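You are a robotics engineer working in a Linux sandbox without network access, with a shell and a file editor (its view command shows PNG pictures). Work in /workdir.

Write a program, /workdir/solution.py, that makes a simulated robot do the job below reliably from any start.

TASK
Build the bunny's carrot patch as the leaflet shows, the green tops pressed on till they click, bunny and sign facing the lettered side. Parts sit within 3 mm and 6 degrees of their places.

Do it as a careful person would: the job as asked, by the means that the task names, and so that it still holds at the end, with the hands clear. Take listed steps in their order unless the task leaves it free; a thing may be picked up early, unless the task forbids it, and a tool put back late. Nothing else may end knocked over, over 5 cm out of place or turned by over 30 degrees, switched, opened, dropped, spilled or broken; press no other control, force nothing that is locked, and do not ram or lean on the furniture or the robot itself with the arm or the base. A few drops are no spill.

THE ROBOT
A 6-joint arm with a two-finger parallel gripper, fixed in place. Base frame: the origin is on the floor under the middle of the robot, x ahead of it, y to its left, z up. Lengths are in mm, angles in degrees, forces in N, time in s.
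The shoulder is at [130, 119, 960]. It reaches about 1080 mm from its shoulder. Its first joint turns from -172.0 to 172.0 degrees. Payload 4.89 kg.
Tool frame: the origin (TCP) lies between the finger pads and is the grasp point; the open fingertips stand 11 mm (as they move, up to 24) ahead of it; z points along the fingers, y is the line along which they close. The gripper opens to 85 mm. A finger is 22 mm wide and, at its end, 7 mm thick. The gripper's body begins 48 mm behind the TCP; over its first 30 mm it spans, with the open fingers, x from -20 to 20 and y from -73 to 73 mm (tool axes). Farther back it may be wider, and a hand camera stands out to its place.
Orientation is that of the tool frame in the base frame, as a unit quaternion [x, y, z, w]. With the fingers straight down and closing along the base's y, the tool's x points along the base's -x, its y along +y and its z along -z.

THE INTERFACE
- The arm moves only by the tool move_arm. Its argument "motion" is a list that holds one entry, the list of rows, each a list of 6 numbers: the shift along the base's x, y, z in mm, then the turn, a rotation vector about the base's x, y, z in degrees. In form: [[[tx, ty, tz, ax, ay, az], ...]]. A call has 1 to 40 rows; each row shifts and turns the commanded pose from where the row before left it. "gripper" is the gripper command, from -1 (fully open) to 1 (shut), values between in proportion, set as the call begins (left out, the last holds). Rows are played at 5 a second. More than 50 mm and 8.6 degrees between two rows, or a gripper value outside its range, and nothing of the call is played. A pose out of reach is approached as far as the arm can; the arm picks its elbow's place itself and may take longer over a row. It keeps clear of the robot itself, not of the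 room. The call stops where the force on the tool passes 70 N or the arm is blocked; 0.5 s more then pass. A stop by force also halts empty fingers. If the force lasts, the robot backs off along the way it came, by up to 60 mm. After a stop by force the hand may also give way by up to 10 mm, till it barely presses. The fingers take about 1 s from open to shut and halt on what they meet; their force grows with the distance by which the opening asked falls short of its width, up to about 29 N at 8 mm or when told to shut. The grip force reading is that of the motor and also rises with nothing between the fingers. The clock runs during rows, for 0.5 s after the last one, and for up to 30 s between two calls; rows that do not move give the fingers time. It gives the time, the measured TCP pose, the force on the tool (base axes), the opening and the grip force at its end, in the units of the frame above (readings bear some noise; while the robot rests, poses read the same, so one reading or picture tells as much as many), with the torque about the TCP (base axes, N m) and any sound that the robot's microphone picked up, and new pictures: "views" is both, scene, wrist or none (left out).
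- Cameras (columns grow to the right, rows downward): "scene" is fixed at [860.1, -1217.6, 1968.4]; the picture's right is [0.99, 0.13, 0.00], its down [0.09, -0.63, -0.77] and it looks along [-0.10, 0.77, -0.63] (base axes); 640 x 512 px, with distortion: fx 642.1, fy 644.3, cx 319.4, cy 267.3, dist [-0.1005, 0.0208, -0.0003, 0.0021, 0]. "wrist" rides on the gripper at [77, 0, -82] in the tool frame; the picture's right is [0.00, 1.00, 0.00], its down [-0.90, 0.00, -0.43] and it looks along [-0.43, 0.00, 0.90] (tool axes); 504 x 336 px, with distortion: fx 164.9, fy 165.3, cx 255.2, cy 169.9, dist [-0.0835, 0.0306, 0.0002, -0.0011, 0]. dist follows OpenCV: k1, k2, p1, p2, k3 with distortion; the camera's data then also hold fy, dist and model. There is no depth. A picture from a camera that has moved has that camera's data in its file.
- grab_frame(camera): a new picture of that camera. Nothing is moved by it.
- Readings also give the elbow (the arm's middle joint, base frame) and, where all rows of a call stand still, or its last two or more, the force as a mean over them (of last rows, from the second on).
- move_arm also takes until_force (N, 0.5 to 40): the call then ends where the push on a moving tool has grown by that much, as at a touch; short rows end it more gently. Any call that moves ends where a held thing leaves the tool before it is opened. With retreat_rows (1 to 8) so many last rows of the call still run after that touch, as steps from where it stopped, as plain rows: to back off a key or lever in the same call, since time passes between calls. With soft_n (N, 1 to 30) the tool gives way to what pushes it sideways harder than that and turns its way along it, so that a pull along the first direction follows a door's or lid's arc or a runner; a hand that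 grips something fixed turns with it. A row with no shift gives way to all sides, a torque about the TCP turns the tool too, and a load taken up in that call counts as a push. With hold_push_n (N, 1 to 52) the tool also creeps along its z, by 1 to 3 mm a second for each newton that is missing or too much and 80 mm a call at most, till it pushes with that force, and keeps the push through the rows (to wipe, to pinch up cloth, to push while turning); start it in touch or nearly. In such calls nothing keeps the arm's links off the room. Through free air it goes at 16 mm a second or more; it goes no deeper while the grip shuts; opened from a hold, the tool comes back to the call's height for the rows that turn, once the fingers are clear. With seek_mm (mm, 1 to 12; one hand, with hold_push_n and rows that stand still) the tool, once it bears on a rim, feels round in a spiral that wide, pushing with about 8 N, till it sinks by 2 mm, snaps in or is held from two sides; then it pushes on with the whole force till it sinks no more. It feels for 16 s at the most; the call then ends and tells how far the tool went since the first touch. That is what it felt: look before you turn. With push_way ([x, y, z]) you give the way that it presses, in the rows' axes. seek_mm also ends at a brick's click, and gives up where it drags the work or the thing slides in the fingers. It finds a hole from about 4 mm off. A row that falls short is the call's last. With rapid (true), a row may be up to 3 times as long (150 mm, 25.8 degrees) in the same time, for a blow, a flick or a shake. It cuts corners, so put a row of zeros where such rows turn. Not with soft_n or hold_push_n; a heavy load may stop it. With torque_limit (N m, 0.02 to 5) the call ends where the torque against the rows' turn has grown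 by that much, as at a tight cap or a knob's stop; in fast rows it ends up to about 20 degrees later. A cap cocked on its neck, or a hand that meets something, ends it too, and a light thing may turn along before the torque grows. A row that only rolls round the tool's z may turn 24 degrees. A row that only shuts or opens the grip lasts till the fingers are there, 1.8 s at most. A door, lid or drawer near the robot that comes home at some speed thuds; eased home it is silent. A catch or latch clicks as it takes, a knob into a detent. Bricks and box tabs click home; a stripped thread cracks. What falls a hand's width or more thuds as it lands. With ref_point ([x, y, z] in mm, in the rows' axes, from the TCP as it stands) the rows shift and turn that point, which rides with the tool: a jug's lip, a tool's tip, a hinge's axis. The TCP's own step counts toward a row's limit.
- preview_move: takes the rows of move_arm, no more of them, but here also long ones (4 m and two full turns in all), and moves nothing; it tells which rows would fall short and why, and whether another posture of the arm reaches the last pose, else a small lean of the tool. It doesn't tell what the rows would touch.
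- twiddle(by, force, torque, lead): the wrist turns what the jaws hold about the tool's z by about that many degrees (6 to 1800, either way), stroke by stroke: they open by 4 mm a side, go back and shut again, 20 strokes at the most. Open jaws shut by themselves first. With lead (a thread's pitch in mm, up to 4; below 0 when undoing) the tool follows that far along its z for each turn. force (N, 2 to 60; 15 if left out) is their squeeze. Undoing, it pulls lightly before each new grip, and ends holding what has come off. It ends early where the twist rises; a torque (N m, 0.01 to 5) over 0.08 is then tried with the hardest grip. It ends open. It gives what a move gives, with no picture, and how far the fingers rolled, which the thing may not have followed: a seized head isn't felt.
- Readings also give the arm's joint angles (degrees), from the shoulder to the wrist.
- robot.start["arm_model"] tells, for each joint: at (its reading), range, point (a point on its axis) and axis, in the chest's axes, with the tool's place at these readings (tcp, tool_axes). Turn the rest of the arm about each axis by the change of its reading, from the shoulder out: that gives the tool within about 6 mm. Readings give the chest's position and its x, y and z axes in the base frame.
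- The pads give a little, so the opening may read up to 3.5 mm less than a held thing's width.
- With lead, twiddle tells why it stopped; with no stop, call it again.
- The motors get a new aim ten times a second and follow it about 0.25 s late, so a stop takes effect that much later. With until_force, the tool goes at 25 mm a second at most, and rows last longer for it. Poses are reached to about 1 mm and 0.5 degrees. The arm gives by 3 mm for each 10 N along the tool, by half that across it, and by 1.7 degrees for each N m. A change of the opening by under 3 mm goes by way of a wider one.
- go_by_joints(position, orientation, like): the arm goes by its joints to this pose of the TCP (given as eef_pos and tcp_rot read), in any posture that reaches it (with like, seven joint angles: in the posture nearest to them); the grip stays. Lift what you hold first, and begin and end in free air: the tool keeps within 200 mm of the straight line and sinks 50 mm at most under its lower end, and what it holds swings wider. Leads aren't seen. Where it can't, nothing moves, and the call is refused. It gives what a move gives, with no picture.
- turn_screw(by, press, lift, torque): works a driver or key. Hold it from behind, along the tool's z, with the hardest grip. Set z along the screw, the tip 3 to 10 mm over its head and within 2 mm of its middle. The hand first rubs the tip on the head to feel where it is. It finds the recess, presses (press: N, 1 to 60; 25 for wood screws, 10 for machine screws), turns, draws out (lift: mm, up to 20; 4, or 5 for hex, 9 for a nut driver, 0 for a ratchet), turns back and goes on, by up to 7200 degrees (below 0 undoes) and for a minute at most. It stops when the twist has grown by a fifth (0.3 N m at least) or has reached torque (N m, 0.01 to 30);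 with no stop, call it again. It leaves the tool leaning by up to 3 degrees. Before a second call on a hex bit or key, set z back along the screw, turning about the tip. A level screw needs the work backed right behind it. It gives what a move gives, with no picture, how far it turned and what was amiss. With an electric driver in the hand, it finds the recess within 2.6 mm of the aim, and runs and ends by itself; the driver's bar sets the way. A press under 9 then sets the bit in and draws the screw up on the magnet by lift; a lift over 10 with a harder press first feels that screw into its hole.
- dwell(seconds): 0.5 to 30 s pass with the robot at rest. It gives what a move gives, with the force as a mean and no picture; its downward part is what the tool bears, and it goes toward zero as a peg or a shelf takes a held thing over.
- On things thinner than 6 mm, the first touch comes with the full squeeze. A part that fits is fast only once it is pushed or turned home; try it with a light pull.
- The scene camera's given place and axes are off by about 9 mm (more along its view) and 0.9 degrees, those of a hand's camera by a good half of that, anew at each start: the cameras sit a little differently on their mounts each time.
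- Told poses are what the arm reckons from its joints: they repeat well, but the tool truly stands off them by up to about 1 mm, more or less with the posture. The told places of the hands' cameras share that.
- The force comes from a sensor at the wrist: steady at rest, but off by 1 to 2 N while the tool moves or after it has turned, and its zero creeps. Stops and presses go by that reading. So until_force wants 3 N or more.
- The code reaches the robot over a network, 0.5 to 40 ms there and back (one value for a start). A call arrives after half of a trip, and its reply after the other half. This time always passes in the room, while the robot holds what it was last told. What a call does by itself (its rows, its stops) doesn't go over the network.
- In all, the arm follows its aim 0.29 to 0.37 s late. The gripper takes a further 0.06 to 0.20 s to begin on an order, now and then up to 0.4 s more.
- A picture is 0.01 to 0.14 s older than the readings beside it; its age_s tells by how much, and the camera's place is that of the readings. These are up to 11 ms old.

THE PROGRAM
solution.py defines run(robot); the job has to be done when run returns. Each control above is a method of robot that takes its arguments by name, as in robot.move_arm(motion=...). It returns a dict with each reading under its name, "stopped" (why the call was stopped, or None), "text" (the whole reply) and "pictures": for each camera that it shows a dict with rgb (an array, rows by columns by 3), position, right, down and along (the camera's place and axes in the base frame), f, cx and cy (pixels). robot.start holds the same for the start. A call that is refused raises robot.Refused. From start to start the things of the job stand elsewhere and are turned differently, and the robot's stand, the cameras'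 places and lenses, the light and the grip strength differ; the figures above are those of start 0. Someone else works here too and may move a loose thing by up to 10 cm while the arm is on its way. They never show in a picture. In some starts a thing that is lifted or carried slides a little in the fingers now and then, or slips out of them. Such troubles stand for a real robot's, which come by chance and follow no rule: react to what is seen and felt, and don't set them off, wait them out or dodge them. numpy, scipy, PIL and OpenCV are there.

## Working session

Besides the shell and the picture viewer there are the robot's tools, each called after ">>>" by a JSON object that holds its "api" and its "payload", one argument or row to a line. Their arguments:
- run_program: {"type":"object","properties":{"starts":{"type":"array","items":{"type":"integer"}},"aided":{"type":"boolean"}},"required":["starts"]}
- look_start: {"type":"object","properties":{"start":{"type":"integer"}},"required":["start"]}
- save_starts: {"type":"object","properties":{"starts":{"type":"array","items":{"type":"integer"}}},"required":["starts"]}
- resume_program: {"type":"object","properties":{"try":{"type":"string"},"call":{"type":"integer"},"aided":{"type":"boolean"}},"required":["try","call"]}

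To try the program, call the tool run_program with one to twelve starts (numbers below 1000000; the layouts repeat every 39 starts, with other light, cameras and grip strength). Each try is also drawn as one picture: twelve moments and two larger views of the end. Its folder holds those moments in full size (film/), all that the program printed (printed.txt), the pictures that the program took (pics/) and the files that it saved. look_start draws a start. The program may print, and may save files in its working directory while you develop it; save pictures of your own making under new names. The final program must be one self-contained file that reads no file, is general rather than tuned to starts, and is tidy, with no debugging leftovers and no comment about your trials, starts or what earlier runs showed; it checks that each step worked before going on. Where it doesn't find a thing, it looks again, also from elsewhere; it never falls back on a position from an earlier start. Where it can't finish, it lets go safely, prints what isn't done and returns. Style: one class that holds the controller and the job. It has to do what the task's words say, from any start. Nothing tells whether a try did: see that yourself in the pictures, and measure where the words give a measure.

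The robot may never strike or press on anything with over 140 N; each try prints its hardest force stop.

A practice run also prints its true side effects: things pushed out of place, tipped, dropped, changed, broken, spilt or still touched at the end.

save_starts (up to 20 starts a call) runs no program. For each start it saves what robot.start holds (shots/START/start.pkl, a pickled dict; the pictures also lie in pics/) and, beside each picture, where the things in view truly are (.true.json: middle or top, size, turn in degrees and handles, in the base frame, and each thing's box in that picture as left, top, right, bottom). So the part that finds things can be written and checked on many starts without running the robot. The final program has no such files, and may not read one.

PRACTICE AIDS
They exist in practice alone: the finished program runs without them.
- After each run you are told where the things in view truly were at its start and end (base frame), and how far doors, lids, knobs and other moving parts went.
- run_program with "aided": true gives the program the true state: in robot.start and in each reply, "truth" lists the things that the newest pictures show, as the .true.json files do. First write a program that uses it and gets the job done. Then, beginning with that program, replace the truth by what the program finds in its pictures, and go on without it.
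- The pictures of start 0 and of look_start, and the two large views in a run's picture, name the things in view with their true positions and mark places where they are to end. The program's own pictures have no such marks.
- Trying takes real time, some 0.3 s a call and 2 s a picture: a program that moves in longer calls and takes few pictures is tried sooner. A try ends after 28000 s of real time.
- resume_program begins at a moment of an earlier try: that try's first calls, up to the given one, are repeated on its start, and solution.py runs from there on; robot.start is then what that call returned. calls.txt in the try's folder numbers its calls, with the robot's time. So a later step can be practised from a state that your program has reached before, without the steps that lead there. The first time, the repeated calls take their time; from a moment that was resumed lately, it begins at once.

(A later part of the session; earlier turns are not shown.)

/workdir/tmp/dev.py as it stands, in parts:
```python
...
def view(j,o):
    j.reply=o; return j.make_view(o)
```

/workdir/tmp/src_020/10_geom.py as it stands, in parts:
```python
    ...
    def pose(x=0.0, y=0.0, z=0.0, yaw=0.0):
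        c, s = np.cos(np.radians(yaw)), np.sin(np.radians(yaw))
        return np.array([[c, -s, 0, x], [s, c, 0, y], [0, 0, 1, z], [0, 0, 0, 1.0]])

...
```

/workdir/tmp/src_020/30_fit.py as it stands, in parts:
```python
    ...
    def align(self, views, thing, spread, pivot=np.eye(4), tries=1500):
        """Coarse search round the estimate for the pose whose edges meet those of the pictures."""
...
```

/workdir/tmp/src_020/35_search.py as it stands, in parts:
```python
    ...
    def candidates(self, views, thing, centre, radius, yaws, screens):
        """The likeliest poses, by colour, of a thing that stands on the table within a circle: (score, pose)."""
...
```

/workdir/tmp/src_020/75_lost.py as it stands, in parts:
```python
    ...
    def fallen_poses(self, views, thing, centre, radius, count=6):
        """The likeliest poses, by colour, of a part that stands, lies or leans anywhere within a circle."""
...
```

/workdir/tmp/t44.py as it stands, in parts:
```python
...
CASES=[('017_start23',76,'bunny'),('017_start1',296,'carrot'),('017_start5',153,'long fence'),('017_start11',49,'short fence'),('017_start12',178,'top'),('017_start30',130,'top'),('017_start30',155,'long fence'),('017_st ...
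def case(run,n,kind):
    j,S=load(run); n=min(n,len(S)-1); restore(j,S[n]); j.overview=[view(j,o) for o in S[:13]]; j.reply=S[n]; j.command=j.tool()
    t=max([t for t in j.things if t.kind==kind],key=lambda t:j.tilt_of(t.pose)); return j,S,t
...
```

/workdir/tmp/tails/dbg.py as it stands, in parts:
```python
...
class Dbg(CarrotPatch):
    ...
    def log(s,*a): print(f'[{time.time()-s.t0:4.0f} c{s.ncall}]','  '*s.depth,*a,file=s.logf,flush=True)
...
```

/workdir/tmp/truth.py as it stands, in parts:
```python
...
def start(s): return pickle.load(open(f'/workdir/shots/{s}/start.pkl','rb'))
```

>>> {"api": "run_program", "payload": {
  "starts": [23,62,140,38,2,3,8,13,19,22,26,33],
  "aided": true
}}

```text
start 23: the program did not end by itself; ended at 434 s after 188 calls; force stops 0; side effects: none; picture: runs/020_start23/film.png
truly, at the start (base frame, mm): garden bed middle [561.0, -409.0, 783.0], turned -169.0 degrees; short picket fence middle [526.0, -182.0, 772.0], turned -74.0 degrees; short picket fence middle [574.0, -168.0, 772.0], turned -74.0 degrees; long picket fence middle [622.0, -154.0, 772.0], turned -74.0 degrees; long picket fence middle [670.0, -140.0, 772.0], turned -74.0 degrees; wooden carrot middle [715.0, -710.0, 781.0], turned 59.0 degrees; wooden carrot middle [414.0, -726.0, 781.0], turned -40.0 degrees; wooden carrot middle [485.0, -564.0, 781.0], turned -46.0 degrees; wooden bunny middle [740.0, -775.0, 747.0], turned -56.0 degrees; carrot sign middle [631.0, -680.0, 811.0], turned -90.0 degrees; carrot top middle [491.0, -664.0, 787.0], turned -90.0 degrees; carrot top middle [491.0, -726.0, 787.0], turned -90.0 degrees; carrot top middle [491.0, -788.0, 787.0], turned -90.0 degrees; fence holder middle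 [598.0, -161.0, 750.0], turned -74.0 degrees
truly, at the end (base frame, mm): garden bed middle [561.0, -409.0, 783.0], turned -169.0 degrees; short picket fence middle [660.0, -390.0, 796.0], turned -79.0 degrees; short picket fence middle [463.0, -428.0, 796.0], turned -79.0 degrees; long picket fence middle [574.0, -474.0, 796.0], turned 11.0 degrees; long picket fence middle [670.0, -140.0, 772.0], turned -74.0 degrees; wooden carrot middle [687.0, -574.0, 751.0], turned 108.0 degrees; wooden carrot middle [414.0, -726.0, 781.0], turned -40.0 degrees; wooden carrot middle [485.0, -564.0, 781.0], turned -46.0 degrees; wooden bunny middle [739.0, -725.0, 747.0], turned -56.0 degrees; carrot sign middle [608.0, -427.0, 813.0], turned -170.0 degrees; carrot top middle [491.0, -664.0, 787.0], turned -90.0 degrees; carrot top middle [491.0, -726.0, 787.0], turned -90.0 degrees; carrot top middle [491.0, -788.0, 787.0], turned -90.0 degrees; parts holder middle [561.0, -725.0, 756.0], turned -90.0 degrees; leaflet middle [836.0, -453.0, 873.0], turned -90.0 degrees

start 62: the program ran to its end; ended at 2016 s after 725 calls; force stops 0; side effects: patch carrot on the floor; picture: runs/020_start62/film.png
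truly, at the start (base frame, mm): garden bed middle [561.0, -410.0, 783.0], turned -169.0 degrees; short picket fence middle [526.0, -182.0, 772.0], turned -74.0 degrees; short picket fence middle [574.0, -168.0, 772.0], turned -74.0 degrees; long picket fence middle [622.0, -154.0, 772.0], turned -74.0 degrees; long picket fence middle [670.0, -140.0, 772.0], turned -74.0 degrees; wooden carrot middle [715.0, -710.0, 781.0], turned 59.0 degrees; wooden carrot middle [414.0, -726.0, 781.0], turned -40.0 degrees; wooden carrot middle [485.0, -564.0, 781.0], turned -46.0 degrees; wooden bunny middle [739.0, -775.0, 747.0], turned -56.0 degrees; carrot sign middle [631.0, -680.0, 811.0], turned -90.0 degrees; carrot top middle [491.0, -664.0, 787.0], turned -90.0 degrees; carrot top middle [491.0, -726.0, 787.0], turned -90.0 degrees; carrot top middle [491.0, -788.0, 787.0], turned -90.0 degrees; fence holder middle [598.0, -161.0, 750.0], turned -74.0 degrees
truly, at the end (base frame, mm): garden bed middle [561.0, -410.0, 783.0], turned -169.0 degrees; short picket fence middle [660.0, -391.0, 796.0], turned -79.0 degrees; short picket fence middle [463.0, -428.0, 796.0], turned -79.0 degrees; long picket fence middle [574.0, -475.0, 796.0], turned 11.0 degrees; long picket fence middle [549.0, -345.0, 796.0], turned -169.0 degrees; wooden carrot middle [556.0, -386.0, 789.0], turned 70.0 degrees; wooden carrot middle [606.0, -376.0, 789.0], turned -65.0 degrees; wooden bunny middle [525.0, -442.0, 813.0], turned -169.0 degrees; carrot sign middle [607.0, -428.0, 813.0], turned -169.0 degrees; carrot top middle [498.0, -673.0, 773.0], turned -60.0 degrees; carrot top middle [606.0, -377.0, 845.0], turned -79.0 degrees; carrot top middle [555.0, -386.0, 845.0], turned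 -134.0 degrees; fence holder middle [598.0, -161.0, 750.0], turned -74.0 degrees; leaflet middle [836.0, -453.0, 873.0], turned -90.0 degrees; parts holder middle [561.0, -725.0, 756.0], turned -90.0 degrees
+++542+-+25

start 140: the program ran to its end; ended at 2813 s after 930 calls; force stops 0; side effects: patch carrot on the floor; patch top on the floor; picture: runs/020_start140/film.png
truly, at the start (base frame, mm): garden bed middle [561.0, -409.0, 783.0], turned -169.0 degrees; short picket fence middle [526.0, -182.0, 772.0], turned -74.0 degrees; short picket fence middle [574.0, -168.0, 772.0], turned -74.0 degrees; long picket fence middle [622.0, -154.0, 772.0], turned -74.0 degrees; long picket fence middle [670.0, -140.0, 772.0], turned -74.0 degrees; wooden carrot middle [715.0, -710.0, 781.0], turned 59.0 degrees; wooden carrot middle [414.0, -726.0, 781.0], turned -40.0 degrees; wooden carrot middle [485.0, -564.0, 781.0], turned -46.0 degrees; wooden bunny middle [740.0, -775.0, 747.0], turned -56.0 degrees; carrot sign middle [631.0, -680.0, 811.0], turned -90.0 degrees; carrot top middle [491.0, -664.0, 787.0], turned -90.0 degrees; carrot top middle [491.0, -726.0, 787.0], turned -90.0 degrees; carrot top middle [491.0, -788.0, 787.0], turned -90.0 degrees; fence holder middle [598.0, -161.0, 750.0], turned -74.0 degrees
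truly, at the end (base frame, mm): garden bed middle [561.0, -409.0, 783.0], turned -169.0 degrees; short picket fence middle [464.0, -428.0, 796.0], turned -79.0 degrees; short picket fence middle [660.0, -390.0, 796.0], turned -79.0 degrees; long picket fence middle [575.0, -474.0, 796.0], turned 11.0 degrees; long picket fence middle [550.0, -345.0, 796.0], turned 11.0 degrees; wooden carrot middle [558.0, -473.0, 16.0], turned -75.0 degrees; wooden carrot middle [604.0, -378.0, 789.0], turned -47.0 degrees; wooden carrot middle [556.0, -385.0, 789.0], turned -7.0 degrees; wooden bunny middle [761.0, -762.0, 747.0], turned -58.0 degrees; carrot sign middle [607.0, -427.0, 813.0], turned -169.0 degrees; carrot top middle [557.0, -386.0, 845.0], turned -61.0 degrees; carrot top middle [601.0, -379.0, 845.0], turned 45.0 degrees; fence holder middle [598.0, -161.0, 750.0], turned -74.0 degrees; leaflet middle [836.0, -453.0, 873.0], turned -90.0 degrees; parts holder middle [561.0, -725.0, 756.0], turned -90.0 degrees
+23+-++92+-+

start 38: the program ran to its end; ended at 2118 s after 793 calls; force stops 0; side effects: none; picture: runs/020_start38/film.png
truly, at the start (base frame, mm): garden bed middle [500.0, -389.0, 783.0], turned 3.0 degrees; short picket fence middle [534.0, -151.0, 772.0], turned -85.0 degrees; short picket fence middle [584.0, -147.0, 772.0], turned -85.0 degrees; long picket fence middle [633.0, -142.0, 772.0], turned -85.0 degrees; long picket fence middle [683.0, -138.0, 772.0], turned -85.0 degrees; wooden carrot middle [660.0, -537.0, 781.0], turned 32.0 degrees; wooden carrot middle [534.0, -590.0, 781.0], turned -88.0 degrees; wooden carrot middle [428.0, -526.0, 781.0], turned 165.0 degrees; wooden bunny middle [618.0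, -876.0, 805.0], turned 108.0 degrees; carrot sign middle [631.0, -680.0, 811.0], turned -90.0 degrees; carrot top middle [491.0, -664.0, 787.0], turned -90.0 degrees; carrot top middle [491.0, -726.0, 787.0], turned -90.0 degrees; carrot top middle [491.0, -788.0, 787.0], turned -90.0 degrees
truly, at the end (base frame, mm): garden bed middle [500.0, -389.0, 783.0], turned 3.0 degrees; short picket fence middle [401.0, -395.0, 796.0], turned -87.0 degrees; short picket fence middle [601.0, -382.0, 796.0], turned -87.0 degrees; long picket fence middle [496.0, -323.0, 796.0], turned 3.0 degrees; long picket fence middle [504.0, -454.0, 796.0], turned 3.0 degrees; wooden carrot middle [501.0, -412.0, 789.0], turned 95.0 degrees; wooden carrot middle [451.0, -416.0, 789.0], turned -40.0 degrees; wooden carrot middle [551.0, -409.0, 789.0], turned -177.0 degrees; wooden bunny middle [540.0, -361.0, 813.0], turned 4.0 degrees; carrot sign middle [390.0, -223.0, 744.0], turned 2.0 degrees; carrot top middle [551.0, -410.0, 845.0], turned -68.0 degrees; carrot top middle [501.0, -413.0, 845.0], turned -86.0 degrees; carrot top middle [451.0, -415.0, 845.0], turned 147.0 degrees; leaflet middle [828.0, -497.0, 873.0], turned -88.0 degrees; parts holder middle [561.0, -725.0, 756.0], turned -90.0 degrees; fence holder middle [608.0, -144.0, 750.0], turned -85.0 degrees
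+++-4+++++22

start 2: the program ran to its end; ended at 1162 s after 438 calls; force stops 0; side effects: none; picture: runs/020_start2/film.png
truly, at the start (base frame, mm): garden bed middle [495.0, -385.0, 783.0], turned -76.0 degrees; short picket fence middle [403.0, -75.0, 772.0], turned -110.0 degrees; short picket fence middle [450.0, -93.0, 772.0], turned -110.0 degrees; long picket fence middle [497.0, -110.0, 772.0], turned -110.0 degrees; long picket fence middle [544.0, -127.0, 772.0], turned -110.0 degrees; wooden carrot middle [348.0, -513.0, 781.0], turned -61.0 degrees; wooden carrot middle [557.0, -802.0, 781.0], turned 79.0 degrees; wooden carrot middle [759.0, -655.0, 781.0], turned 151.0 degrees; wooden bunny middle [641.0, -475.0, 805.0], turned 63.0 degrees; carrot sign middle [581.0, -580.0, 811.0], turned -90.0 degrees; carrot top middle [441.0, -564.0, 787.0], turned -90.0 degrees; carrot top middle [441.0, -626.0, 787.0], turned -90.0 degrees; carrot top middle [441.0, -688.0, 787.0], turned -90.0 degrees; leaflet middle [783.0, -371.0, 873.0], turned -91.0 degrees; fence holder middle [473.0, -101.0, 750.0], turned -110.0 degrees; parts holder middle [511.0, -625.0, 756.0], turned -90.0 degrees
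truly, at the end (base frame, mm): garden bed middle [495.0, -385.0, 783.0], turned -76.0 degrees; short picket fence middle [470.0, -288.0, 796.0], turned 14.0 degrees; short picket fence middle [518.0, -482.0, 796.0], turned 14.0 degrees; long picket fence middle [558.0, -369.0, 796.0], turned -76.0 degrees; long picket fence middle [431.0, -402.0, 796.0], turned -76.0 degrees; wooden carrot middle [458.0, -343.0, 789.0], turned 13.0 degrees; wooden carrot middle [471.0, -392.0, 789.0], turned -163.0 degrees; wooden carrot middle [483.0, -441.0, 789.0], turned -135.0 degrees; wooden bunny middle [530.0, -420.0, 813.0], turned -76.0 degrees; carrot sign middle [509.0, -338.0, 813.0], turned -76.0 degrees; carrot top middle [459.0, -343.0, 845.0], turned -40.0 degrees; carrot top middle [472.0, -393.0, 845.0], turned -39.0 degrees; carrot top middle [484.0, -440.0, 845.0], turned 32.0 degrees; fence holder middle [473.0, -101.0, 750.0], turned -110.0 degrees; parts holder middle [511.0, -625.0, 756.0], turned -90.0 degrees; leaflet middle [783.0, -371.0, 873.0], turned -91.0 degrees
+2++5+++2++2

start 3: the program did not end by itself; ended at 344 s after 176 calls; force stops 0; side effects: none; picture: runs/020_start3/film.png
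truly, at the start (base frame, mm): garden bed middle [536.0, -456.0, 783.0], turned -91.0 degrees; short picket fence middle [440.0, -172.0, 772.0], turned -96.0 degrees; short picket fence middle [490.0, -177.0, 772.0], turned -96.0 degrees; long picket fence middle [539.0, -182.0, 772.0], turned -96.0 degrees; long picket fence middle [589.0, -187.0, 772.0], turned -96.0 degrees; wooden carrot middle [407.0, -443.0, 781.0], turned -52.0 degrees; wooden carrot middle [689.0, -644.0, 781.0], turned -75.0 degrees; wooden carrot middle [398.0, -501.0, 781.0], turned 159.0 degrees; wooden bunny middle [663.0, -515.0, 805.0], turned 29.0 degrees; carrot sign middle [596.0, -652.0, 811.0], turned -92.0 degrees; carrot top middle [457.0, -631.0, 787.0], turned -92.0 degrees; carrot top middle [455.0, -693.0, 787.0], turned -92.0 degrees; carrot top middle [453.0, -755.0, 787.0], turned -92.0 degrees; fence holder middle [514.0, -179.0, 750.0], turned -96.0 degrees
truly, at the end (base frame, mm): garden bed middle [536.0, -456.0, 783.0], turned -91.0 degrees; short picket fence middle [538.0, -356.0, 796.0], turned -1.0 degrees; short picket fence middle [533.0, -556.0, 796.0], turned -1.0 degrees; long picket fence middle [540.0, -180.0, 772.0], turned -96.0 degrees; long picket fence middle [601.0, -456.0, 796.0], turned -91.0 degrees; wooden carrot middle [407.0, -443.0, 781.0], turned -52.0 degrees; wooden carrot middle [689.0, -644.0, 781.0], turned -75.0 degrees; wooden carrot middle [398.0, -501.0, 781.0], turned 159.0 degrees; wooden bunny middle [674.0, -451.0, 747.0], turned -147.0 degrees; carrot sign middle [562.0, -414.0, 813.0], turned -91.0 degrees; carrot top middle [457.0, -631.0, 787.0], turned -92.0 degrees; carrot top middle [455.0, -693.0, 787.0], turned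 -92.0 degrees; carrot top middle [453.0, -755.0, 787.0], turned -92.0 degrees; parts holder middle [525.0, -694.0, 756.0], turned -92.0 degrees; leaflet middle [835.0, -445.0, 873.0], turned -90.0 degrees

start 8: the program ran to its end; ended at 1525 s after 520 calls; force stops 0; side effects: none; picture: runs/020_start8/film.png
truly, at the start (base frame, mm): garden bed middle [647.0, -322.0, 783.0], turned -107.0 degrees; short picket fence middle [508.0, -3.0, 772.0], turned -113.0 degrees; short picket fence middle [554.0, -23.0, 772.0], turned -113.0 degrees; long picket fence middle [600.0, -43.0, 772.0], turned -113.0 degrees; long picket fence middle [645.0, -62.0, 772.0], turned -113.0 degrees; wooden carrot middle [465.0, -354.0, 781.0], turned 126.0 degrees; wooden carrot middle [456.0, -712.0, 781.0], turned 93.0 degrees; wooden carrot middle [529.0, -529.0, 781.0], turned 179.0 degrees; wooden bunny middle [703.0, -485.0, 805.0], turned 157.0 degrees; carrot sign middle [699.0, -585.0, 811.0], turned -88.0 degrees; carrot top middle [559.0, -573.0, 787.0], turned -88.0 degrees; carrot top middle [561.0, -635.0, 787.0], turned -88.0 degrees; carrot top middle [563.0, -697.0, 787.0], turned -88.0 degrees; fence holder middle [577.0, -33.0, 750.0], turned -113.0 degrees; leaflet middle [874.0, -330.0, 873.0], turned -90.0 degrees; parts holder middle [631.0, -632.0, 756.0], turned -88.0 degrees
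truly, at the end (base frame, mm): garden bed middle [647.0, -322.0, 783.0], turned -107.0 degrees; short picket fence middle [677.0, -226.0, 796.0], turned 163.0 degrees; short picket fence middle [617.0, -417.0, 796.0], turned 163.0 degrees; long picket fence middle [584.0, -302.0, 796.0], turned -107.0 degrees; long picket fence middle [710.0, -341.0, 796.0], turned -107.0 degrees; wooden carrot middle [608.0, -363.0, 789.0], turned -147.0 degrees; wooden carrot middle [623.0, -315.0, 789.0], turned -164.0 degrees; wooden carrot middle [638.0, -267.0, 789.0], turned -153.0 degrees; wooden bunny middle [659.0, -369.0, 813.0], turned -107.0 degrees; carrot sign middle [684.0, -289.0, 813.0], turned -107.0 degrees; carrot top middle [624.0, -316.0, 845.0], turned -71.0 degrees; carrot top middle [609.0, -364.0, 845.0], turned -54.0 degrees; carrot top middle [638.0, -267.0, 845.0], turned -109.0 degrees; fence holder middle [577.0, -32.0, 750.0], turned -113.0 degrees; leaflet middle [874.0, -330.0, 873.0], turned -90.0 degrees
3+++3+++2+43

start 13: the program ran to its end; ended at 1521 s after 538 calls; force stops 0; side effects: patch carrot on the floor; picture: runs/020_start13/film.png
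truly, at the start (base frame, mm): garden bed middle [514.0, -266.0, 783.0], turned -109.0 degrees; short picket fence middle [469.0, -5.0, 772.0], turned -91.0 degrees; short picket fence middle [519.0, -6.0, 772.0], turned -91.0 degrees; long picket fence middle [569.0, -7.0, 772.0], turned -91.0 degrees; long picket fence middle [619.0, -8.0, 772.0], turned -91.0 degrees; wooden carrot middle [786.0, -580.0, 781.0], turned 56.0 degrees; wooden carrot middle [389.0, -627.0, 781.0], turned 63.0 degrees; wooden carrot middle [542.0, -447.0, 781.0], turned -158.0 degrees; wooden bunny middle [725.0, -706.0, 805.0], turned -116.0 degrees; carrot sign middle [610.0, -545.0, 811.0], turned -93.0 degrees; carrot top middle [471.0, -522.0, 787.0], turned -93.0 degrees; carrot top middle [468.0, -584.0, 787.0], turned -93.0 degrees; carrot top middle [465.0, -646.0, 787.0], turned -93.0 degrees; parts holder middle [538.0, -587.0, 756.0], turned -93.0 degrees; leaflet middle [779.0, -324.0, 873.0], turned -93.0 degrees
truly, at the end (base frame, mm): garden bed middle [513.0, -266.0, 783.0], turned -109.0 degrees; short picket fence middle [546.0, -171.0, 796.0], turned -19.0 degrees; short picket fence middle [480.0, -360.0, 796.0], turned -19.0 degrees; long picket fence middle [575.0, -287.0, 796.0], turned -109.0 degrees; long picket fence middle [451.0, -243.0, 796.0], turned -109.0 degrees; wooden carrot middle [490.0, -257.0, 789.0], turned 51.0 degrees; wooden carrot middle [507.0, -210.0, 789.0], turned -147.0 degrees; wooden bunny middle [524.0, -313.0, 813.0], turned -109.0 degrees; carrot sign middle [552.0, -234.0, 813.0], turned -109.0 degrees; carrot top middle [471.0, -522.0, 787.0], turned -93.0 degrees; carrot top middle [491.0, -258.0, 845.0], turned -73.0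 degrees; carrot top middle [507.0, -211.0, 845.0], turned -72.0 degrees; parts holder middle [538.0, -587.0, 756.0], turned -93.0 degrees; leaflet middle [779.0, -324.0, 873.0], turned -93.0 degrees; fence holder middle [543.0, -6.0, 750.0], turned -91.0 degrees
++4+42+-3++

start 19: the program ran to its end; ended at 1162 s after 404 calls; force stops 0; side effects: none; picture: runs/020_start19/film.png
truly, at the start (base frame, mm): garden bed middle [511.0, -340.0, 783.0], turned 75.0 degrees; short picket fence middle [327.0, -70.0, 772.0], turned -81.0 degrees; short picket fence middle [376.0, -63.0, 772.0], turned -81.0 degrees; long picket fence middle [425.0, -55.0, 772.0], turned -81.0 degrees; long picket fence middle [475.0, -48.0, 772.0], turned -81.0 degrees; wooden carrot middle [384.0, -770.0, 781.0], turned -7.0 degrees; wooden carrot middle [596.0, -585.0, 781.0], turned 164.0 degrees; wooden carrot middle [499.0, -762.0, 781.0], turned -135.0 degrees; wooden bunny middle [308.0, -368.0, 805.0], turned 150.0 degrees; carrot sign middle [477.0, -560.0, 811.0], turned -86.0 degrees; carrot top middle [336.0, -554.0, 787.0], turned -86.0 degrees; carrot top middle [341.0, -616.0, 787.0], turned -86.0 degrees; carrot top middle [345.0, -678.0, 787.0], turned -86.0 degrees; leaflet middle [733.0, -354.0, 873.0], turned -91.0 degrees; fence holder middle [401.0, -59.0, 750.0], turned -81.0 degrees; parts holder middle [410.0, -610.0, 756.0], turned -86.0 degrees
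truly, at the end (base frame, mm): garden bed middle [511.0, -339.0, 783.0], turned 75.0 degrees; short picket fence middle [538.0, -243.0, 796.0], turned -15.0 degrees; short picket fence middle [485.0, -436.0, 796.0], turned -15.0 degrees; long picket fence middle [447.0, -322.0, 796.0], turned -105.0 degrees; long picket fence middle [576.0, -357.0, 796.0], turned -105.0 degrees; wooden carrot middle [521.0, -393.0, 789.0], turned 51.0 degrees; wooden carrot middle [547.0, -297.0, 789.0], turned -4.0 degrees; wooden carrot middle [534.0, -346.0, 789.0], turned 151.0 degrees; wooden bunny middle [497.0, -293.0, 813.0], turned 74.0 degrees; carrot sign middle [475.0, -373.0, 813.0], turned 75.0 degrees; carrot top middle [503.0, -347.0, 780.0], turned -64.0 degrees; carrot top middle [341.0, -616.0, 787.0], turned -86.0 degrees; carrot top middle [345.0, -678.0, 787.0], turned -86.0 degrees; leaflet middle [733.0, -354.0, 873.0], turned -91.0 degrees; parts holder middle [410.0, -610.0, 756.0], turned -86.0 degrees; fence holder middle [398.0, -60.0, 750.0], turned -82.0 degrees
+22+++25---+

start 22: the program did not end by itself; ended at 228 s after 120 calls; force stops 0; side effects: none; picture: runs/020_start22/film.png
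truly, at the start (base frame, mm): garden bed middle [452.0, -392.0, 783.0], turned -144.0 degrees; short picket fence middle [383.0, -96.0, 772.0], turned -80.0 degrees; short picket fence middle [432.0, -88.0, 772.0], turned -80.0 degrees; long picket fence middle [482.0, -79.0, 772.0], turned -80.0 degrees; long picket fence middle [531.0, -70.0, 772.0], turned -80.0 degrees; wooden carrot middle [409.0, -634.0, 781.0], turned -23.0 degrees; wooden carrot middle [668.0, -707.0, 781.0], turned 126.0 degrees; wooden carrot middle [532.0, -814.0, 781.0], turned -112.0 degrees; wooden bunny middle [625.0, -393.0, 805.0], turned 113.0 degrees; carrot sign middle [628.0, -620.0, 811.0], turned -94.0 degrees; carrot top middle [489.0, -595.0, 787.0], turned -94.0 degrees; carrot top middle [485.0, -657.0, 787.0], turned -94.0 degrees; carrot top middle [481.0, -718.0, 787.0], turned -94.0 degrees; fence holder middle [457.0, -83.0, 750.0], turned -80.0 degrees; leaflet middle [782.0, -379.0, 873.0], turned -90.0 degrees; parts holder middle [555.0, -660.0, 756.0], turned -94.0 degrees
truly, at the end (base frame, mm): garden bed middle [452.0, -392.0, 783.0], turned -144.0 degrees; short picket fence middle [533.0, -332.0, 796.0], turned -54.0 degrees; short picket fence middle [371.0, -450.0, 796.0], turned -54.0 degrees; long picket fence middle [491.0, -445.0, 796.0], turned -144.0 degrees; long picket fence middle [531.0, -70.0, 772.0], turned -80.0 degrees; wooden carrot middle [409.0, -634.0, 781.0], turned -23.0 degrees; wooden carrot middle [668.0, -707.0, 781.0], turned 126.0 degrees; wooden carrot middle [532.0, -814.0, 781.0], turned -112.0 degrees; wooden bunny middle [625.0, -393.0, 805.0], turned 113.0 degrees; carrot sign middle [540.0, -552.0, 774.0], turned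 -124.0 degrees; carrot top middle [489.0, -595.0, 787.0], turned -94.0 degrees; carrot top middle [485.0, -657.0, 787.0], turned -94.0 degrees; carrot top middle [481.0, -718.0, 787.0], turned -94.0 degrees; parts holder middle [555.0, -660.0, 756.0], turned -94.0 degrees; leaflet middle [782.0, -379.0, 873.0], turned -90.0 degrees

start 26: the program ran to its end; ended at 1271 s after 463 calls; force stops 0; side effects: none; picture: runs/020_start26/film.png
truly, at the start (base frame, mm): garden bed middle [473.0, -337.0, 783.0], turned 49.0 degrees; short picket fence middle [376.0, -36.0, 772.0], turned -82.0 degrees; short picket fence middle [426.0, -29.0, 772.0], turned -82.0 degrees; long picket fence middle [475.0, -22.0, 772.0], turned -82.0 degrees; long picket fence middle [525.0, -15.0, 772.0], turned -82.0 degrees; wooden carrot middle [417.0, -707.0, 781.0], turned 115.0 degrees; wooden carrot middle [298.0, -418.0, 781.0], turned 41.0 degrees; wooden carrot middle [601.0, -607.0, 781.0], turned 99.0 degrees; wooden bunny middle [649.0, -749.0, 805.0], turned 13.0 degrees; carrot sign middle [529.0, -556.0, 811.0], turned -90.0 degrees; carrot top middle [389.0, -539.0, 787.0], turned -90.0 degrees; carrot top middle [389.0, -601.0, 787.0], turned -90.0 degrees; carrot top middle [389.0, -663.0, 787.0], turned -90.0 degrees
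truly, at the end (base frame, mm): garden bed middle [473.0, -337.0, 783.0], turned 49.0 degrees; short picket fence middle [539.0, -263.0, 796.0], turned -42.0 degrees; short picket fence middle [407.0, -412.0, 796.0], turned -42.0 degrees; long picket fence middle [423.0, -294.0, 796.0], turned -132.0 degrees; long picket fence middle [522.0, -381.0, 796.0], turned 49.0 degrees; wooden carrot middle [457.0, -391.0, 789.0], turned -17.0 degrees; wooden carrot middle [524.0, -316.0, 789.0], turned -44.0 degrees; wooden carrot middle [491.0, -352.0, 789.0], turned 79.0 degrees; wooden bunny middle [480.0, -289.0, 813.0], turned 49.0 degrees; carrot sign middle [425.0, -352.0, 813.0], turned 48.0 degrees; carrot top middle [457.0, -392.0, 845.0], turned -95.0 degrees; carrot top middle [524.0, -317.0, 845.0], turned -59.0 degrees; carrot top middle [490.0, -353.0, 845.0], turned -95.0 degrees; leaflet middle [735.0, -345.0, 873.0], turned -90.0 degrees; parts holder middle [459.0, -600.0, 756.0], turned -90.0 degrees; fence holder middle [450.0, -26.0, 750.0], turned -82.0 degrees
2++++343+++2

start 33: the program ran to its end; ended at 1090 s after 409 calls; force stops 0; side effects: none; picture: runs/020_start33/film.png
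truly, at the start (base frame, mm): garden bed middle [524.0, -359.0, 783.0], turned 130.0 degrees; short picket fence middle [501.0, 23.0, 772.0], turned -118.0 degrees; short picket fence middle [545.0, -1.0, 772.0], turned -118.0 degrees; long picket fence middle [590.0, -25.0, 772.0], turned -118.0 degrees; long picket fence middle [634.0, -49.0, 772.0], turned -118.0 degrees; wooden carrot middle [699.0, -397.0, 781.0], turned -138.0 degrees; wooden carrot middle [749.0, -614.0, 781.0], turned -44.0 degrees; wooden carrot middle [812.0, -642.0, 781.0], turned -24.0 degrees; wooden bunny middle [392.0, -589.0, 805.0], turned -137.0 degrees; carrot sign middle [614.0, -591.0, 811.0], turned -89.0 degrees; carrot top middle [474.0, -577.0, 787.0], turned -89.0 degrees; carrot top middle [475.0, -639.0, 787.0], turned -89.0 degrees; carrot top middle [476.0, -701.0, 787.0], turned -89.0 degrees; fence holder middle [568.0, -13.0, 750.0], turned -118.0 degrees
truly, at the end (base frame, mm): garden bed middle [524.0, -359.0, 783.0], turned 130.0 degrees; short picket fence middle [589.0, -435.0, 796.0], turned 40.0 degrees; short picket fence middle [460.0, -282.0, 796.0], turned 40.0 degrees; long picket fence middle [574.0, -316.0, 796.0], turned 130.0 degrees; long picket fence middle [474.0, -401.0, 796.0], turned 130.0 degrees; wooden carrot middle [575.0, -382.0, 789.0], turned 126.0 degrees; wooden carrot middle [543.0, -342.0, 789.0], turned -124.0 degrees; wooden carrot middle [510.0, -306.0, 789.0], turned -53.0 degrees; wooden bunny middle [477.0, -343.0, 813.0], turned 130.0 degrees; carrot sign middle [531.0, -408.0, 813.0], turned 130.0 degrees; carrot top middle [496.0, -385.0, 778.0], turned -48.0 degrees; carrot top middle [542.0, -343.0, 845.0], turned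 -122.0 degrees; carrot top middle [576.0, -382.0, 845.0], turned -14.0 degrees; fence holder middle [568.0, -13.0, 750.0], turned -118.0 degrees; leaflet middle [835.0, -345.0, 873.0], turned -90.0 degrees
2+++2++2++-3
```

```bash
cd /workdir; for s in 23 3 22; do echo == $s; cat runs/020_start$s/printed.txt | tail -5; tail -4 runs/020_start$s/log.txt | cut -c1-200; tail -2 runs/020_start$s/calls.txt | cut -c1-200; ls -la --time-style=full-iso runs/020_start$s | awk '{print $7,$9}' | tr '\n' ' '; done; for s in 23 62 140 38 2 3 8 13 19 22 26 33; do python3 - <<E
import re
t=[(int(m[1]),m[3]) for l in open('runs/020_start$s/log.txt') if (m:=re.match(r'\[\s*(\d+) c(\d+)\]\s*(.*)',l))]
c=[(int(m[1]),int(m[2])) for l in open('runs/020_start$s/log.txt') if (m:=re.match(r'\[\s*(\d+) c(\d+)\]\s*(.*)',l))]
first={}
for a,b in c: first.setdefault(b,a)
k=sorted(first); g=sorted([(first[b]-first[a],a) for a,b in zip(k,k[1:])])[::-1][:4]
print($s,t[-1][0],g)
E
done
```

```text
== 23
[1008 c185]      move t430 16  -> [702.6, -679.8, 938.1] err [ 0.8 -0.4  0.6  0.2  0.  -0.2] F [0.1, -0.1, 0.8] T [-0.03, -0.01, -0.01] w 0.0 34.5  
[1009 c186]      shot 72
[1012 c187]      move t434 16  -> [645.6, -648.6, 937.7] err [ 0.6  0.4  0.2 -0.4  0.2 -0.4] F [0.7, 1.6, -0.4] T [-0.31, 0.01, 0.0] w 0.0 34.4  
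[1013 c188]      shot 73
187 434.1 s move_arm
188 434.4 s grab_frame
  04:38:27.351394832 . 04:21:35.107352137 .. 00:00:00.000000000 calls.txt 04:38:27.327394831 film 00:00:00.000000000 film.png 04:38:06.523393953 log.txt 04:38:06.491393952 pics 04:21:12.512978925 printed.txt 04:38:06.519393953 shots.pkl 04:21:11.966450164 solution.py == 3
[ 504 c173]      move t339 20  -> [596.4, -477.7, 1034.9] err [-0.1  1.   0.4 -0.1 -0.   0.3] F [2.1, -1.8, 0.3] T [0.29, 0.22, 0.1] w 0.0 31.5  
[ 505 c174]      shot 66
[ 511 c175]      move t344 22  -> [615.3, -568.9, 1035.0] err [-0.1  0.9  0.5  0.1 -0.2  0.3] F [-1.2, 1.2, 0.4] T [-0.23, -0.11, -0.08] w 0.0 31.2  
[ 512 c176]      shot 67
175 343.7 s move_arm
176 343.8 s grab_frame
  04:36:29.991389882 . 04:21:35.107352137 .. 00:00:00.000000000 calls.txt 04:36:28.607389823 film 00:00:00.000000000 film.png 04:30:07.799373761 log.txt 04:30:07.789198374 pics 04:21:34.699352120 printed.txt 04:30:07.795373761 shots.pkl 04:21:34.116280906 solution.py == 22
[ 335 c117]      move t224 8  -> [441.2, -628.5, 947.8] err [ 0.2  1.3 -0.5 -0.   0.2  0.2] F [-1.2, 0.3, -0.8] T [-0.02, -0.17, 0.02] w 0.0 24.4  
[ 364 c118]      shot 46
[ 367 c119]      move t228 8  -> [641.1, -628.6, 948.7] err [ 0.6  0.8  0.4 -0.1  0.   0.2] F [-1.2, 0.3, -1.3] T [0.01, -0.18, 0.03] w 0.0 24.6  
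[ 368 c120]      shot 47
119 227.7 s move_arm
120 227.8 s grab_frame
  04:28:06.775368657 . 04:21:35.107352137 .. 00:00:00.000000000 calls.txt 04:28:06.599368649 film 00:00:00.000000000 film.png 04:27:43.059367656 log.txt 04:27:43.047997877 pics 04:21:33.704320992 printed.txt 04:27:43.055367656 shots.pkl 04:21:33.136795816 solution.py 23 1013 [(382, 167), (89, 19), (67, 175), (29, 115)]
62 3187 [(365, 182), (124, 533), (61, 19), (60, 499)]
140 4348 [(367, 169), (70, 333), (68, 246), (67, 19)]
38 2935 [(362, 182), (83, 507), (73, 19), (53, 773)]
2 1957 [(375, 167), (93, 418), (86, 19), (62, 410)]
3 512 [(65, 19), (42, 105), (29, 27), (21, 44)]
8 2520 [(369, 183), (111, 382), (75, 357), (61, 264)]
13 2528 [(364, 168), (163, 405), (67, 19), (56, 423)]
19 3447 [(784, 381), (435, 382), (396, 383), (364, 174)]
22 368 [(68, 19), (29, 117), (27, 27), (16, 100)]
26 2102 [(362, 168), (74, 443), (71, 169), (67, 19)]
33 2634 [(843, 338), (368, 169), (85, 19), (48, 315)]
```

```bash
cd /workdir; free -m; cat /sys/fs/cgroup/memory.max /sys/fs/cgroup/memory.events /sys/fs/cgroup/memory.peak 2>/dev/null; dmesg 2>/dev/null | tail -8; for s in 23 3 22; do grep -n SEARCH runs/020_start$s/log.txt | tail -1; done
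cat > tmp/t46.py <<'E'
from t44 import *
import resource,tracemalloc
j,S,t=case(*CASES[1]); V=[view(j,o) for o in S[290:293]]; del S
tracemalloc.start()
def T(name,f):
    tracemalloc.reset_peak(); b=tracemalloc.get_traced_memory()[0]; t0=time.time(); f(); print(name,(tracemalloc.get_traced_memory()[1]-b)>>20,'MB',f'{time.time()-t0:.1f}s',flush=True)
c=t.pose[:3,3]
T('fallen',lambda:j.fallen_poses(V,t,c,220))
T('fallen800',lambda:j.fallen_poses(j.overview,t,c,800))
T('cand',lambda:j.candidates(j.overview,j.tray,(450,0),750,range(0,360,12),()))
T('cand',lambda:j.candidates(j.overview[:3],j.leaflet,(450,0),750,range(-168,0,6),()))
T('align',lambda:j.align(j.overview[4:5],j.bed,(16,16,16,0,0,4),tries=3000))
E
cd tmp; python3 t46.py
```

```text
               total        used        free      shared  buff/cache   available
Mem:            3984         361        3573          13         284        3623
Swap:              0           0           0
453:[ 998 c182]      SEARCH bunny first shot 71
442:[ 492 c170]      SEARCH bunny first shot 65
247:[ 273 c94]      SEARCH sign first shot 35
fallen 513 MB 1.9s
fallen800 527 MB 4.2s
cand 63 MB 2.0s
cand 96 MB 0.6s
align 185 MB 0.3s
```

```bash
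cd /workdir
for s in 23 62 140 38; do echo "== $s"; python3 tmp/sm.py 020_start$s | cut -c1-1500; done
```

```text
== 23

#3 sign c101: p>bed 1 (8.0,[0,0,107],0) take(c103) DROP S45 F None [677 -569] z 739-778 vs [0 0.4 -1] t 83.6/84; p>bed 42 (14.0,[0,22,82],42) take(c130) low-0.1 rel
#4 bunny c148: p>table 4 (26.4,[-2,3,58],16) take(c150) DROP S63(carrot) F None [671 -612] z 740-766 vs [-0.1 -0.8 0.4] t 85.1/85; DRAG bunny from [684 -812] by [0 50] S71
== 62

#3 sign c105: p>bed 1 (8.0,[0,0,107],0) take(c107) DROP S47 F None [676 -454] z 739-866 vs [-0.6 -0.3 -1.2] t 163.8/164; p>pinch 8 (np.float64(16.129220574528325),[4,-7,-13],14) take(c155) lay rel S68 F None [888 20] z 740-748 vs [0.2 0.2 0.1] t 90.0/90; p>bed 12 (58.0,[0,-19,114],30) take(c190) low22.1 low21.8 low21.8 low21.4 low21.4 low21.4 low-1.4 rel S97 F None [803 -103] z 740-748 vs [0.1 -0.3 0.1] t 90.0/90; p>table 24 (58.0,[0,-18,112],20) take(c265) low-0.6 rel p>bed 16 (58.0,[0,-18,112],20) take(c291) low21.6 low21.6 low-0.5 rel
#4 bunny c317: p>table 4 (26.4,[-2,3,58],16) take(c319) low-0.2 rel DRAG bunny from [684 -812] by [0 50] S136 F None [683 -763] z 740-754 vs [-1.4 -1.2 0.1] t 90.0/90; p>pinch 31 (np.float64(45.82422232597955),[-4,-22,47],24) take(c372) lay rel S150 F None [684 -764] z 740-754 vs [-0.9 -0.7 0.1] t 90.0/90; p>pinch 21 (np.float64(45.66737796037168),[-3,-19,47],54) take(c400) lay rel S161 F None [405 -616] z 740-754 vs [-0.5 -1.3 0.1] t 90.0/90; p>bed 25 (33.6,[0,-18,93],46) take(c429) low-0.2 rel
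#5 carrot c446: p>bed 3 (26.4,[0,0,68],0) take(c446) DROP S178 F None [362 -1328] z 749-790 vs [-123.8 -803.4 -11.5] t 108.4/0; p>bed 3 (26.4,[0,0,68],0) take(c499) low0.4 rel
#7 carrot c533: !the fingers can not get at the carrot !the fingers can not get at the carrot !the fingers can not get at the carrot FAILED
#9 top c551: p>carrot 10 (21.0,[0,0,33],0) take(c551) DROP S221 F None [477 -685] z 764-788 vs [-0.6 0.4 0.6] t 85.0/87; p>carrot 10 (21.0,[0,0,33],0) take(c576) low-0.2 rel
#10 long fence c593: p>bed 19 (6.0,[-69,0,50],0) take(c593) DROP S237 F None [604 -230] z 760-765 vs [-0.2 0 -0.4] t 90.0/90; p>rack 14 (52.2,[9,21,26],28) take(c618) DROP S248 F None [637 -278] z 740-786 vs [0.2 -0.5 0.3] t 81.3/82; p>rack 4 (52.2,[11,21,26],20) take(c643) DROP S258 F None [559 -29] z 740-780 vs [0.3 0.1 0] t 83.9/85; p>rack 4 (52.2,[17,20,26],55) take(c666) low1.0 rel S274 F None [648 -94] z 746-936 vs [-0.8 0.4 0.4] t 90.1/90; p>bed 26 (6.0,[9,0,38],42) take(c704) low1.0 rel
== 140

#1 short fence c67: p>bed 6 (6.0,[0,0,50],0) take(c67) DROP S33 F rack [526 -182] z 746-798 vs [-0.9 1 -0.2] t 0.2/0; p>bed 6 (6.0,[0,0,50],0) take(c92) low0.5 rel
#2 short fence c110: p>bed 6 (6.0,[0,0,50],0) take(c110) DROP S49 F None [503 -319] z 740-791 vs [0.6 -0.5 -0.5] t 88.4/88; p>rack 4 (52.2,[1,-21,26],49) take(c135) low0.2 rel p>bed 7 (6.0,[5,-0,41],66) take(c159) low-1.0 rel
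#4 bunny c196: p>table 4 (26.4,[-2,3,58],16) take(c198) DROP S82(carrot) F None [712 -702] z 740-805 vs [1.6 7.4 19.1] t 135.1/85; DRAG bunny from [685 -812] by [22 12] S90 F None [704 -802] z 740-754 vs [-1.4 -0.9 -0.2] t 90.0/90; !the fingers can not get at the bunny DRAG bunny from [704 -801] by [-22 13] S99 F None [684 -790] z 740-754 vs [-0.6 0.1 -0.2] t 90.0/90; p>pinch 38 (np.float64(46.184021543593296),[-5,-22,47],50) take(c269) S109 F None [685 -790] z 740-754 vs [-0.6 0.1 -0.2] t 90.0/90; p>pinch 49 (np.float64(43.91001481823178),[-8,-24,39],32) take(c293) S118(carrot) F None [724 -684] z 740-814 vs [4.5 13.9 24.1] t 146.9/85; DRAG bunny from [685 -790] by [24 -6] S126 F None [704 -796] z 740-754 vs [-1 0.1 -0.2] t 90.0/90; !the fingers can not get at the bunny !the fingers can not get at the bunny FAILED
#7 carrot c368: p>pinch 9 (np.float64(22.925018249985794),[12,7,26],41) take(c368) S149 F None [715 -700] z 739-803 vs [1.1 8.4 17.9] t 134.6/85; p>pinch 5 (np.float64(23.121695394855887),[-1,0,23],39) take(c409) S167 F None [720 -699] z 740-810 vs [2.6 9.2 22.2] t 142.0/85; p>pinch 7 (np.float64(22.010259013912417),[-9,6,21],26) take(c428) S176 F None [720 -701] z 740-810 vs [2.3 8.7 22] t 142.0/85; p>pinch 5 (np.float64(23.141975237504344),[7,-3,21],29) take(c447) S184 F None [721 -701] z 740-810 vs [2.6 8.8 22.3] t 142.3/85; p>pinch 7 (np.float64(23.374904450628105),[-4,2,22],21) take(c464) S193 F None [710 -727] z 740-777 vs [1.4 1 6.8] t 75.3/85; p>pinch 11 (np.float64(25.22044710610652),[-14,-16,45],59) take(c505) !the arm fell short of its aim p>pinch 7 (np.float64(26.094032078049057),[-16,-13,49],26) take(c514) !the arm fell short of its aim p>pinch 13 (np.float64(26.162496561692816),[-14,-14,53],35) take(c523) lay DROP S216 F None [726 -710] z 739-806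 vs [2.7 9.3 19.2] t 137.5/85; p>pinch 6 (np.float64(23.09345932112887),[-1,-3,24],38) take(c546) S225 F None [716 -735] z 740-767 vs [2.4 1.7 0.4] t 85.1/85; p>pinch 23 (np.float64(26.250965783666437),[-16,-13,62],31) take(c568) lay rel S235 F None [384 -537] z 740-767 vs [-0.1 0 0.4] t 85.1/85; p>bed 28 (26.4,[-10,-3,69],49) take(c595) low0.9 rel
#8 top c612: p>carrot 5 (21.0,[0,0,33],0) take(c612) DROP S251 F None [532 -524] z 740-763 vs [-0.7 0 1.3] t 85.0/87; p>carrot 5 (21.0,[0,0,33],0) take(c637) low-0.3 rel
#10 top c673: p>pinch 9 (np.float64(47.68401049781501),[17,-2,25],1) take(c673) lay rel S274 F None [422 -543] z 740-763 vs [0.2 1.4 1.3] t 85.0/87; p>carrot 10 (21.0,[17,-0,43],41) take(c700) low9.5 low9.2 low9.9 low1.2 DROP S290 F None [514 -399] z 822-871 vs [0.7 1.3 2.1] t 8.2/7; p>carrot 7 (21.0,[1,1,33],5) take(c743) S301(carrot) !the carrot is not to be found S326(carrot) !the carrot is not to be found S351(carrot) !the carrot is not to be found FAILED lay rel
== 38

#3 sign c81: p>bed 1 (8.0,[0,0,107],0) take(c83) DROP S35 F None [660 -669] z 739-777 vs [-0.7 0 -0.8] t 97.5/97; DRAG sign from [660 -669] by [53 -53] S43 F None [661 -670] z 739-776 vs [0 -0.4 -1] t 97.3/97; p>table 39 (14.0,[0,23,46],30) take(c131) low-0.3 rel p>bed 11 (58.0,[0,18,112],20) take(c155) S62 F None [400 -133] z 740-748 vs [-0.1 0.3 -0.1] t 90.0/90; p>bed 25 (58.0,[0,18,112],20) take(c185) S75 F None [400 -133] z 740-748 vs [0.3 0.4 -0.1] t 90.0/90; p>bed 31 (14.0,[0,22,82],38) take(c215) S88 F None [400 -133] z 740-748 vs [0 0.5 -0.1] t 90.0/90; p>bed 39 (58.0,[0,18,112],20) take(c245) S101 F None [400 -133] z 740-748 vs [0.1 0.3 -0.1] t 90.0/90; p>bed 45 (14.0,[0,22,82],38) take(c275) S114 F None [400 -133] z 740-748 vs [-0.1 0.5 -0.1] t 90.0/90; p>bed 53 (58.0,[0,18,112],20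) take(c305) S127 F None [400 -133] z 740-748 vs [-0.1 0.3 -0.1] t 90.0/90; p>bed 59 (14.0,[0,22,82],38) take(c335) S140 F None [400 -133] z 740-748 vs [0.2 -0.2 -0.1] t 90.0/90; p>bed 68 (58.0,[0,18,112],20) take(c365) S153 F None [400 -133] z 740-748 vs [0.2 0.3 -0.1] t 90.0/90; p>table 24 (58.0,[0,18,112],20) take(c395) low-0.3 rel p>bed 10 (58.0,[0,18,116],38) take(c419) S175 F None [367 -117] z 740-748 vs [-0.7 0.3 -0.1] t 90.0/90; p>bed 21 (14.0,[0,21,84],46) take(c445) low4.7 rel !the sign could not be set in its place FAILED
#4 bunny c476: p>bed 11 (14.4,[8,-0,97],40) take(c478) DROP S201 F None [623 -875] z 740-774 vs [-2.8 -0.5 9.8] t 89.9/90; DRAG bunny from [622 -874] by [-101 -27] S211 F None [535 -899] z 740-774 vs [-0.6 -0.4 9.6] t 90.8/90; p>pinch 47 (np.float64(45.957522712057255),[13,8,39],49) take(c530) lay rel S222 F None [458 -168] z 740-771 vs [0.2 0.6 0.8] t 82.3/82; p>table 3 (45.0,[0,18,54],12) take(c560) low-0.2 rel p>bed 0 (14.4,[0,0,100],0) take(c584) low-0.1 rel
#10 top c686: p>carrot 6 (21.0,[0,0,33],0) take(c686) DROP S278 F None [475 -743] z 764-801 vs [-0.2 1.9 6.4] t 66.9/87; DRAG top from [475 -743] by [-91 53] S286 F None [473 -743] z 764-788 vs [0 0.5 -0.2] t 85.0/87; p>carrot 10 (21.0,[6,-18,41],15) take(c732) low-4.3 rel !the arm fell short of its aim
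#11 long fence c748: p>bed 38 (6.0,[72,0,50],16) take(c748) DROP S301 F None [685 -147] z 746-811 vs [0.3 0.4 -0.2] t 4.1/4; p>bed 35 (6.0,[72,0,50],12) take(c773) low4.3 rel
```

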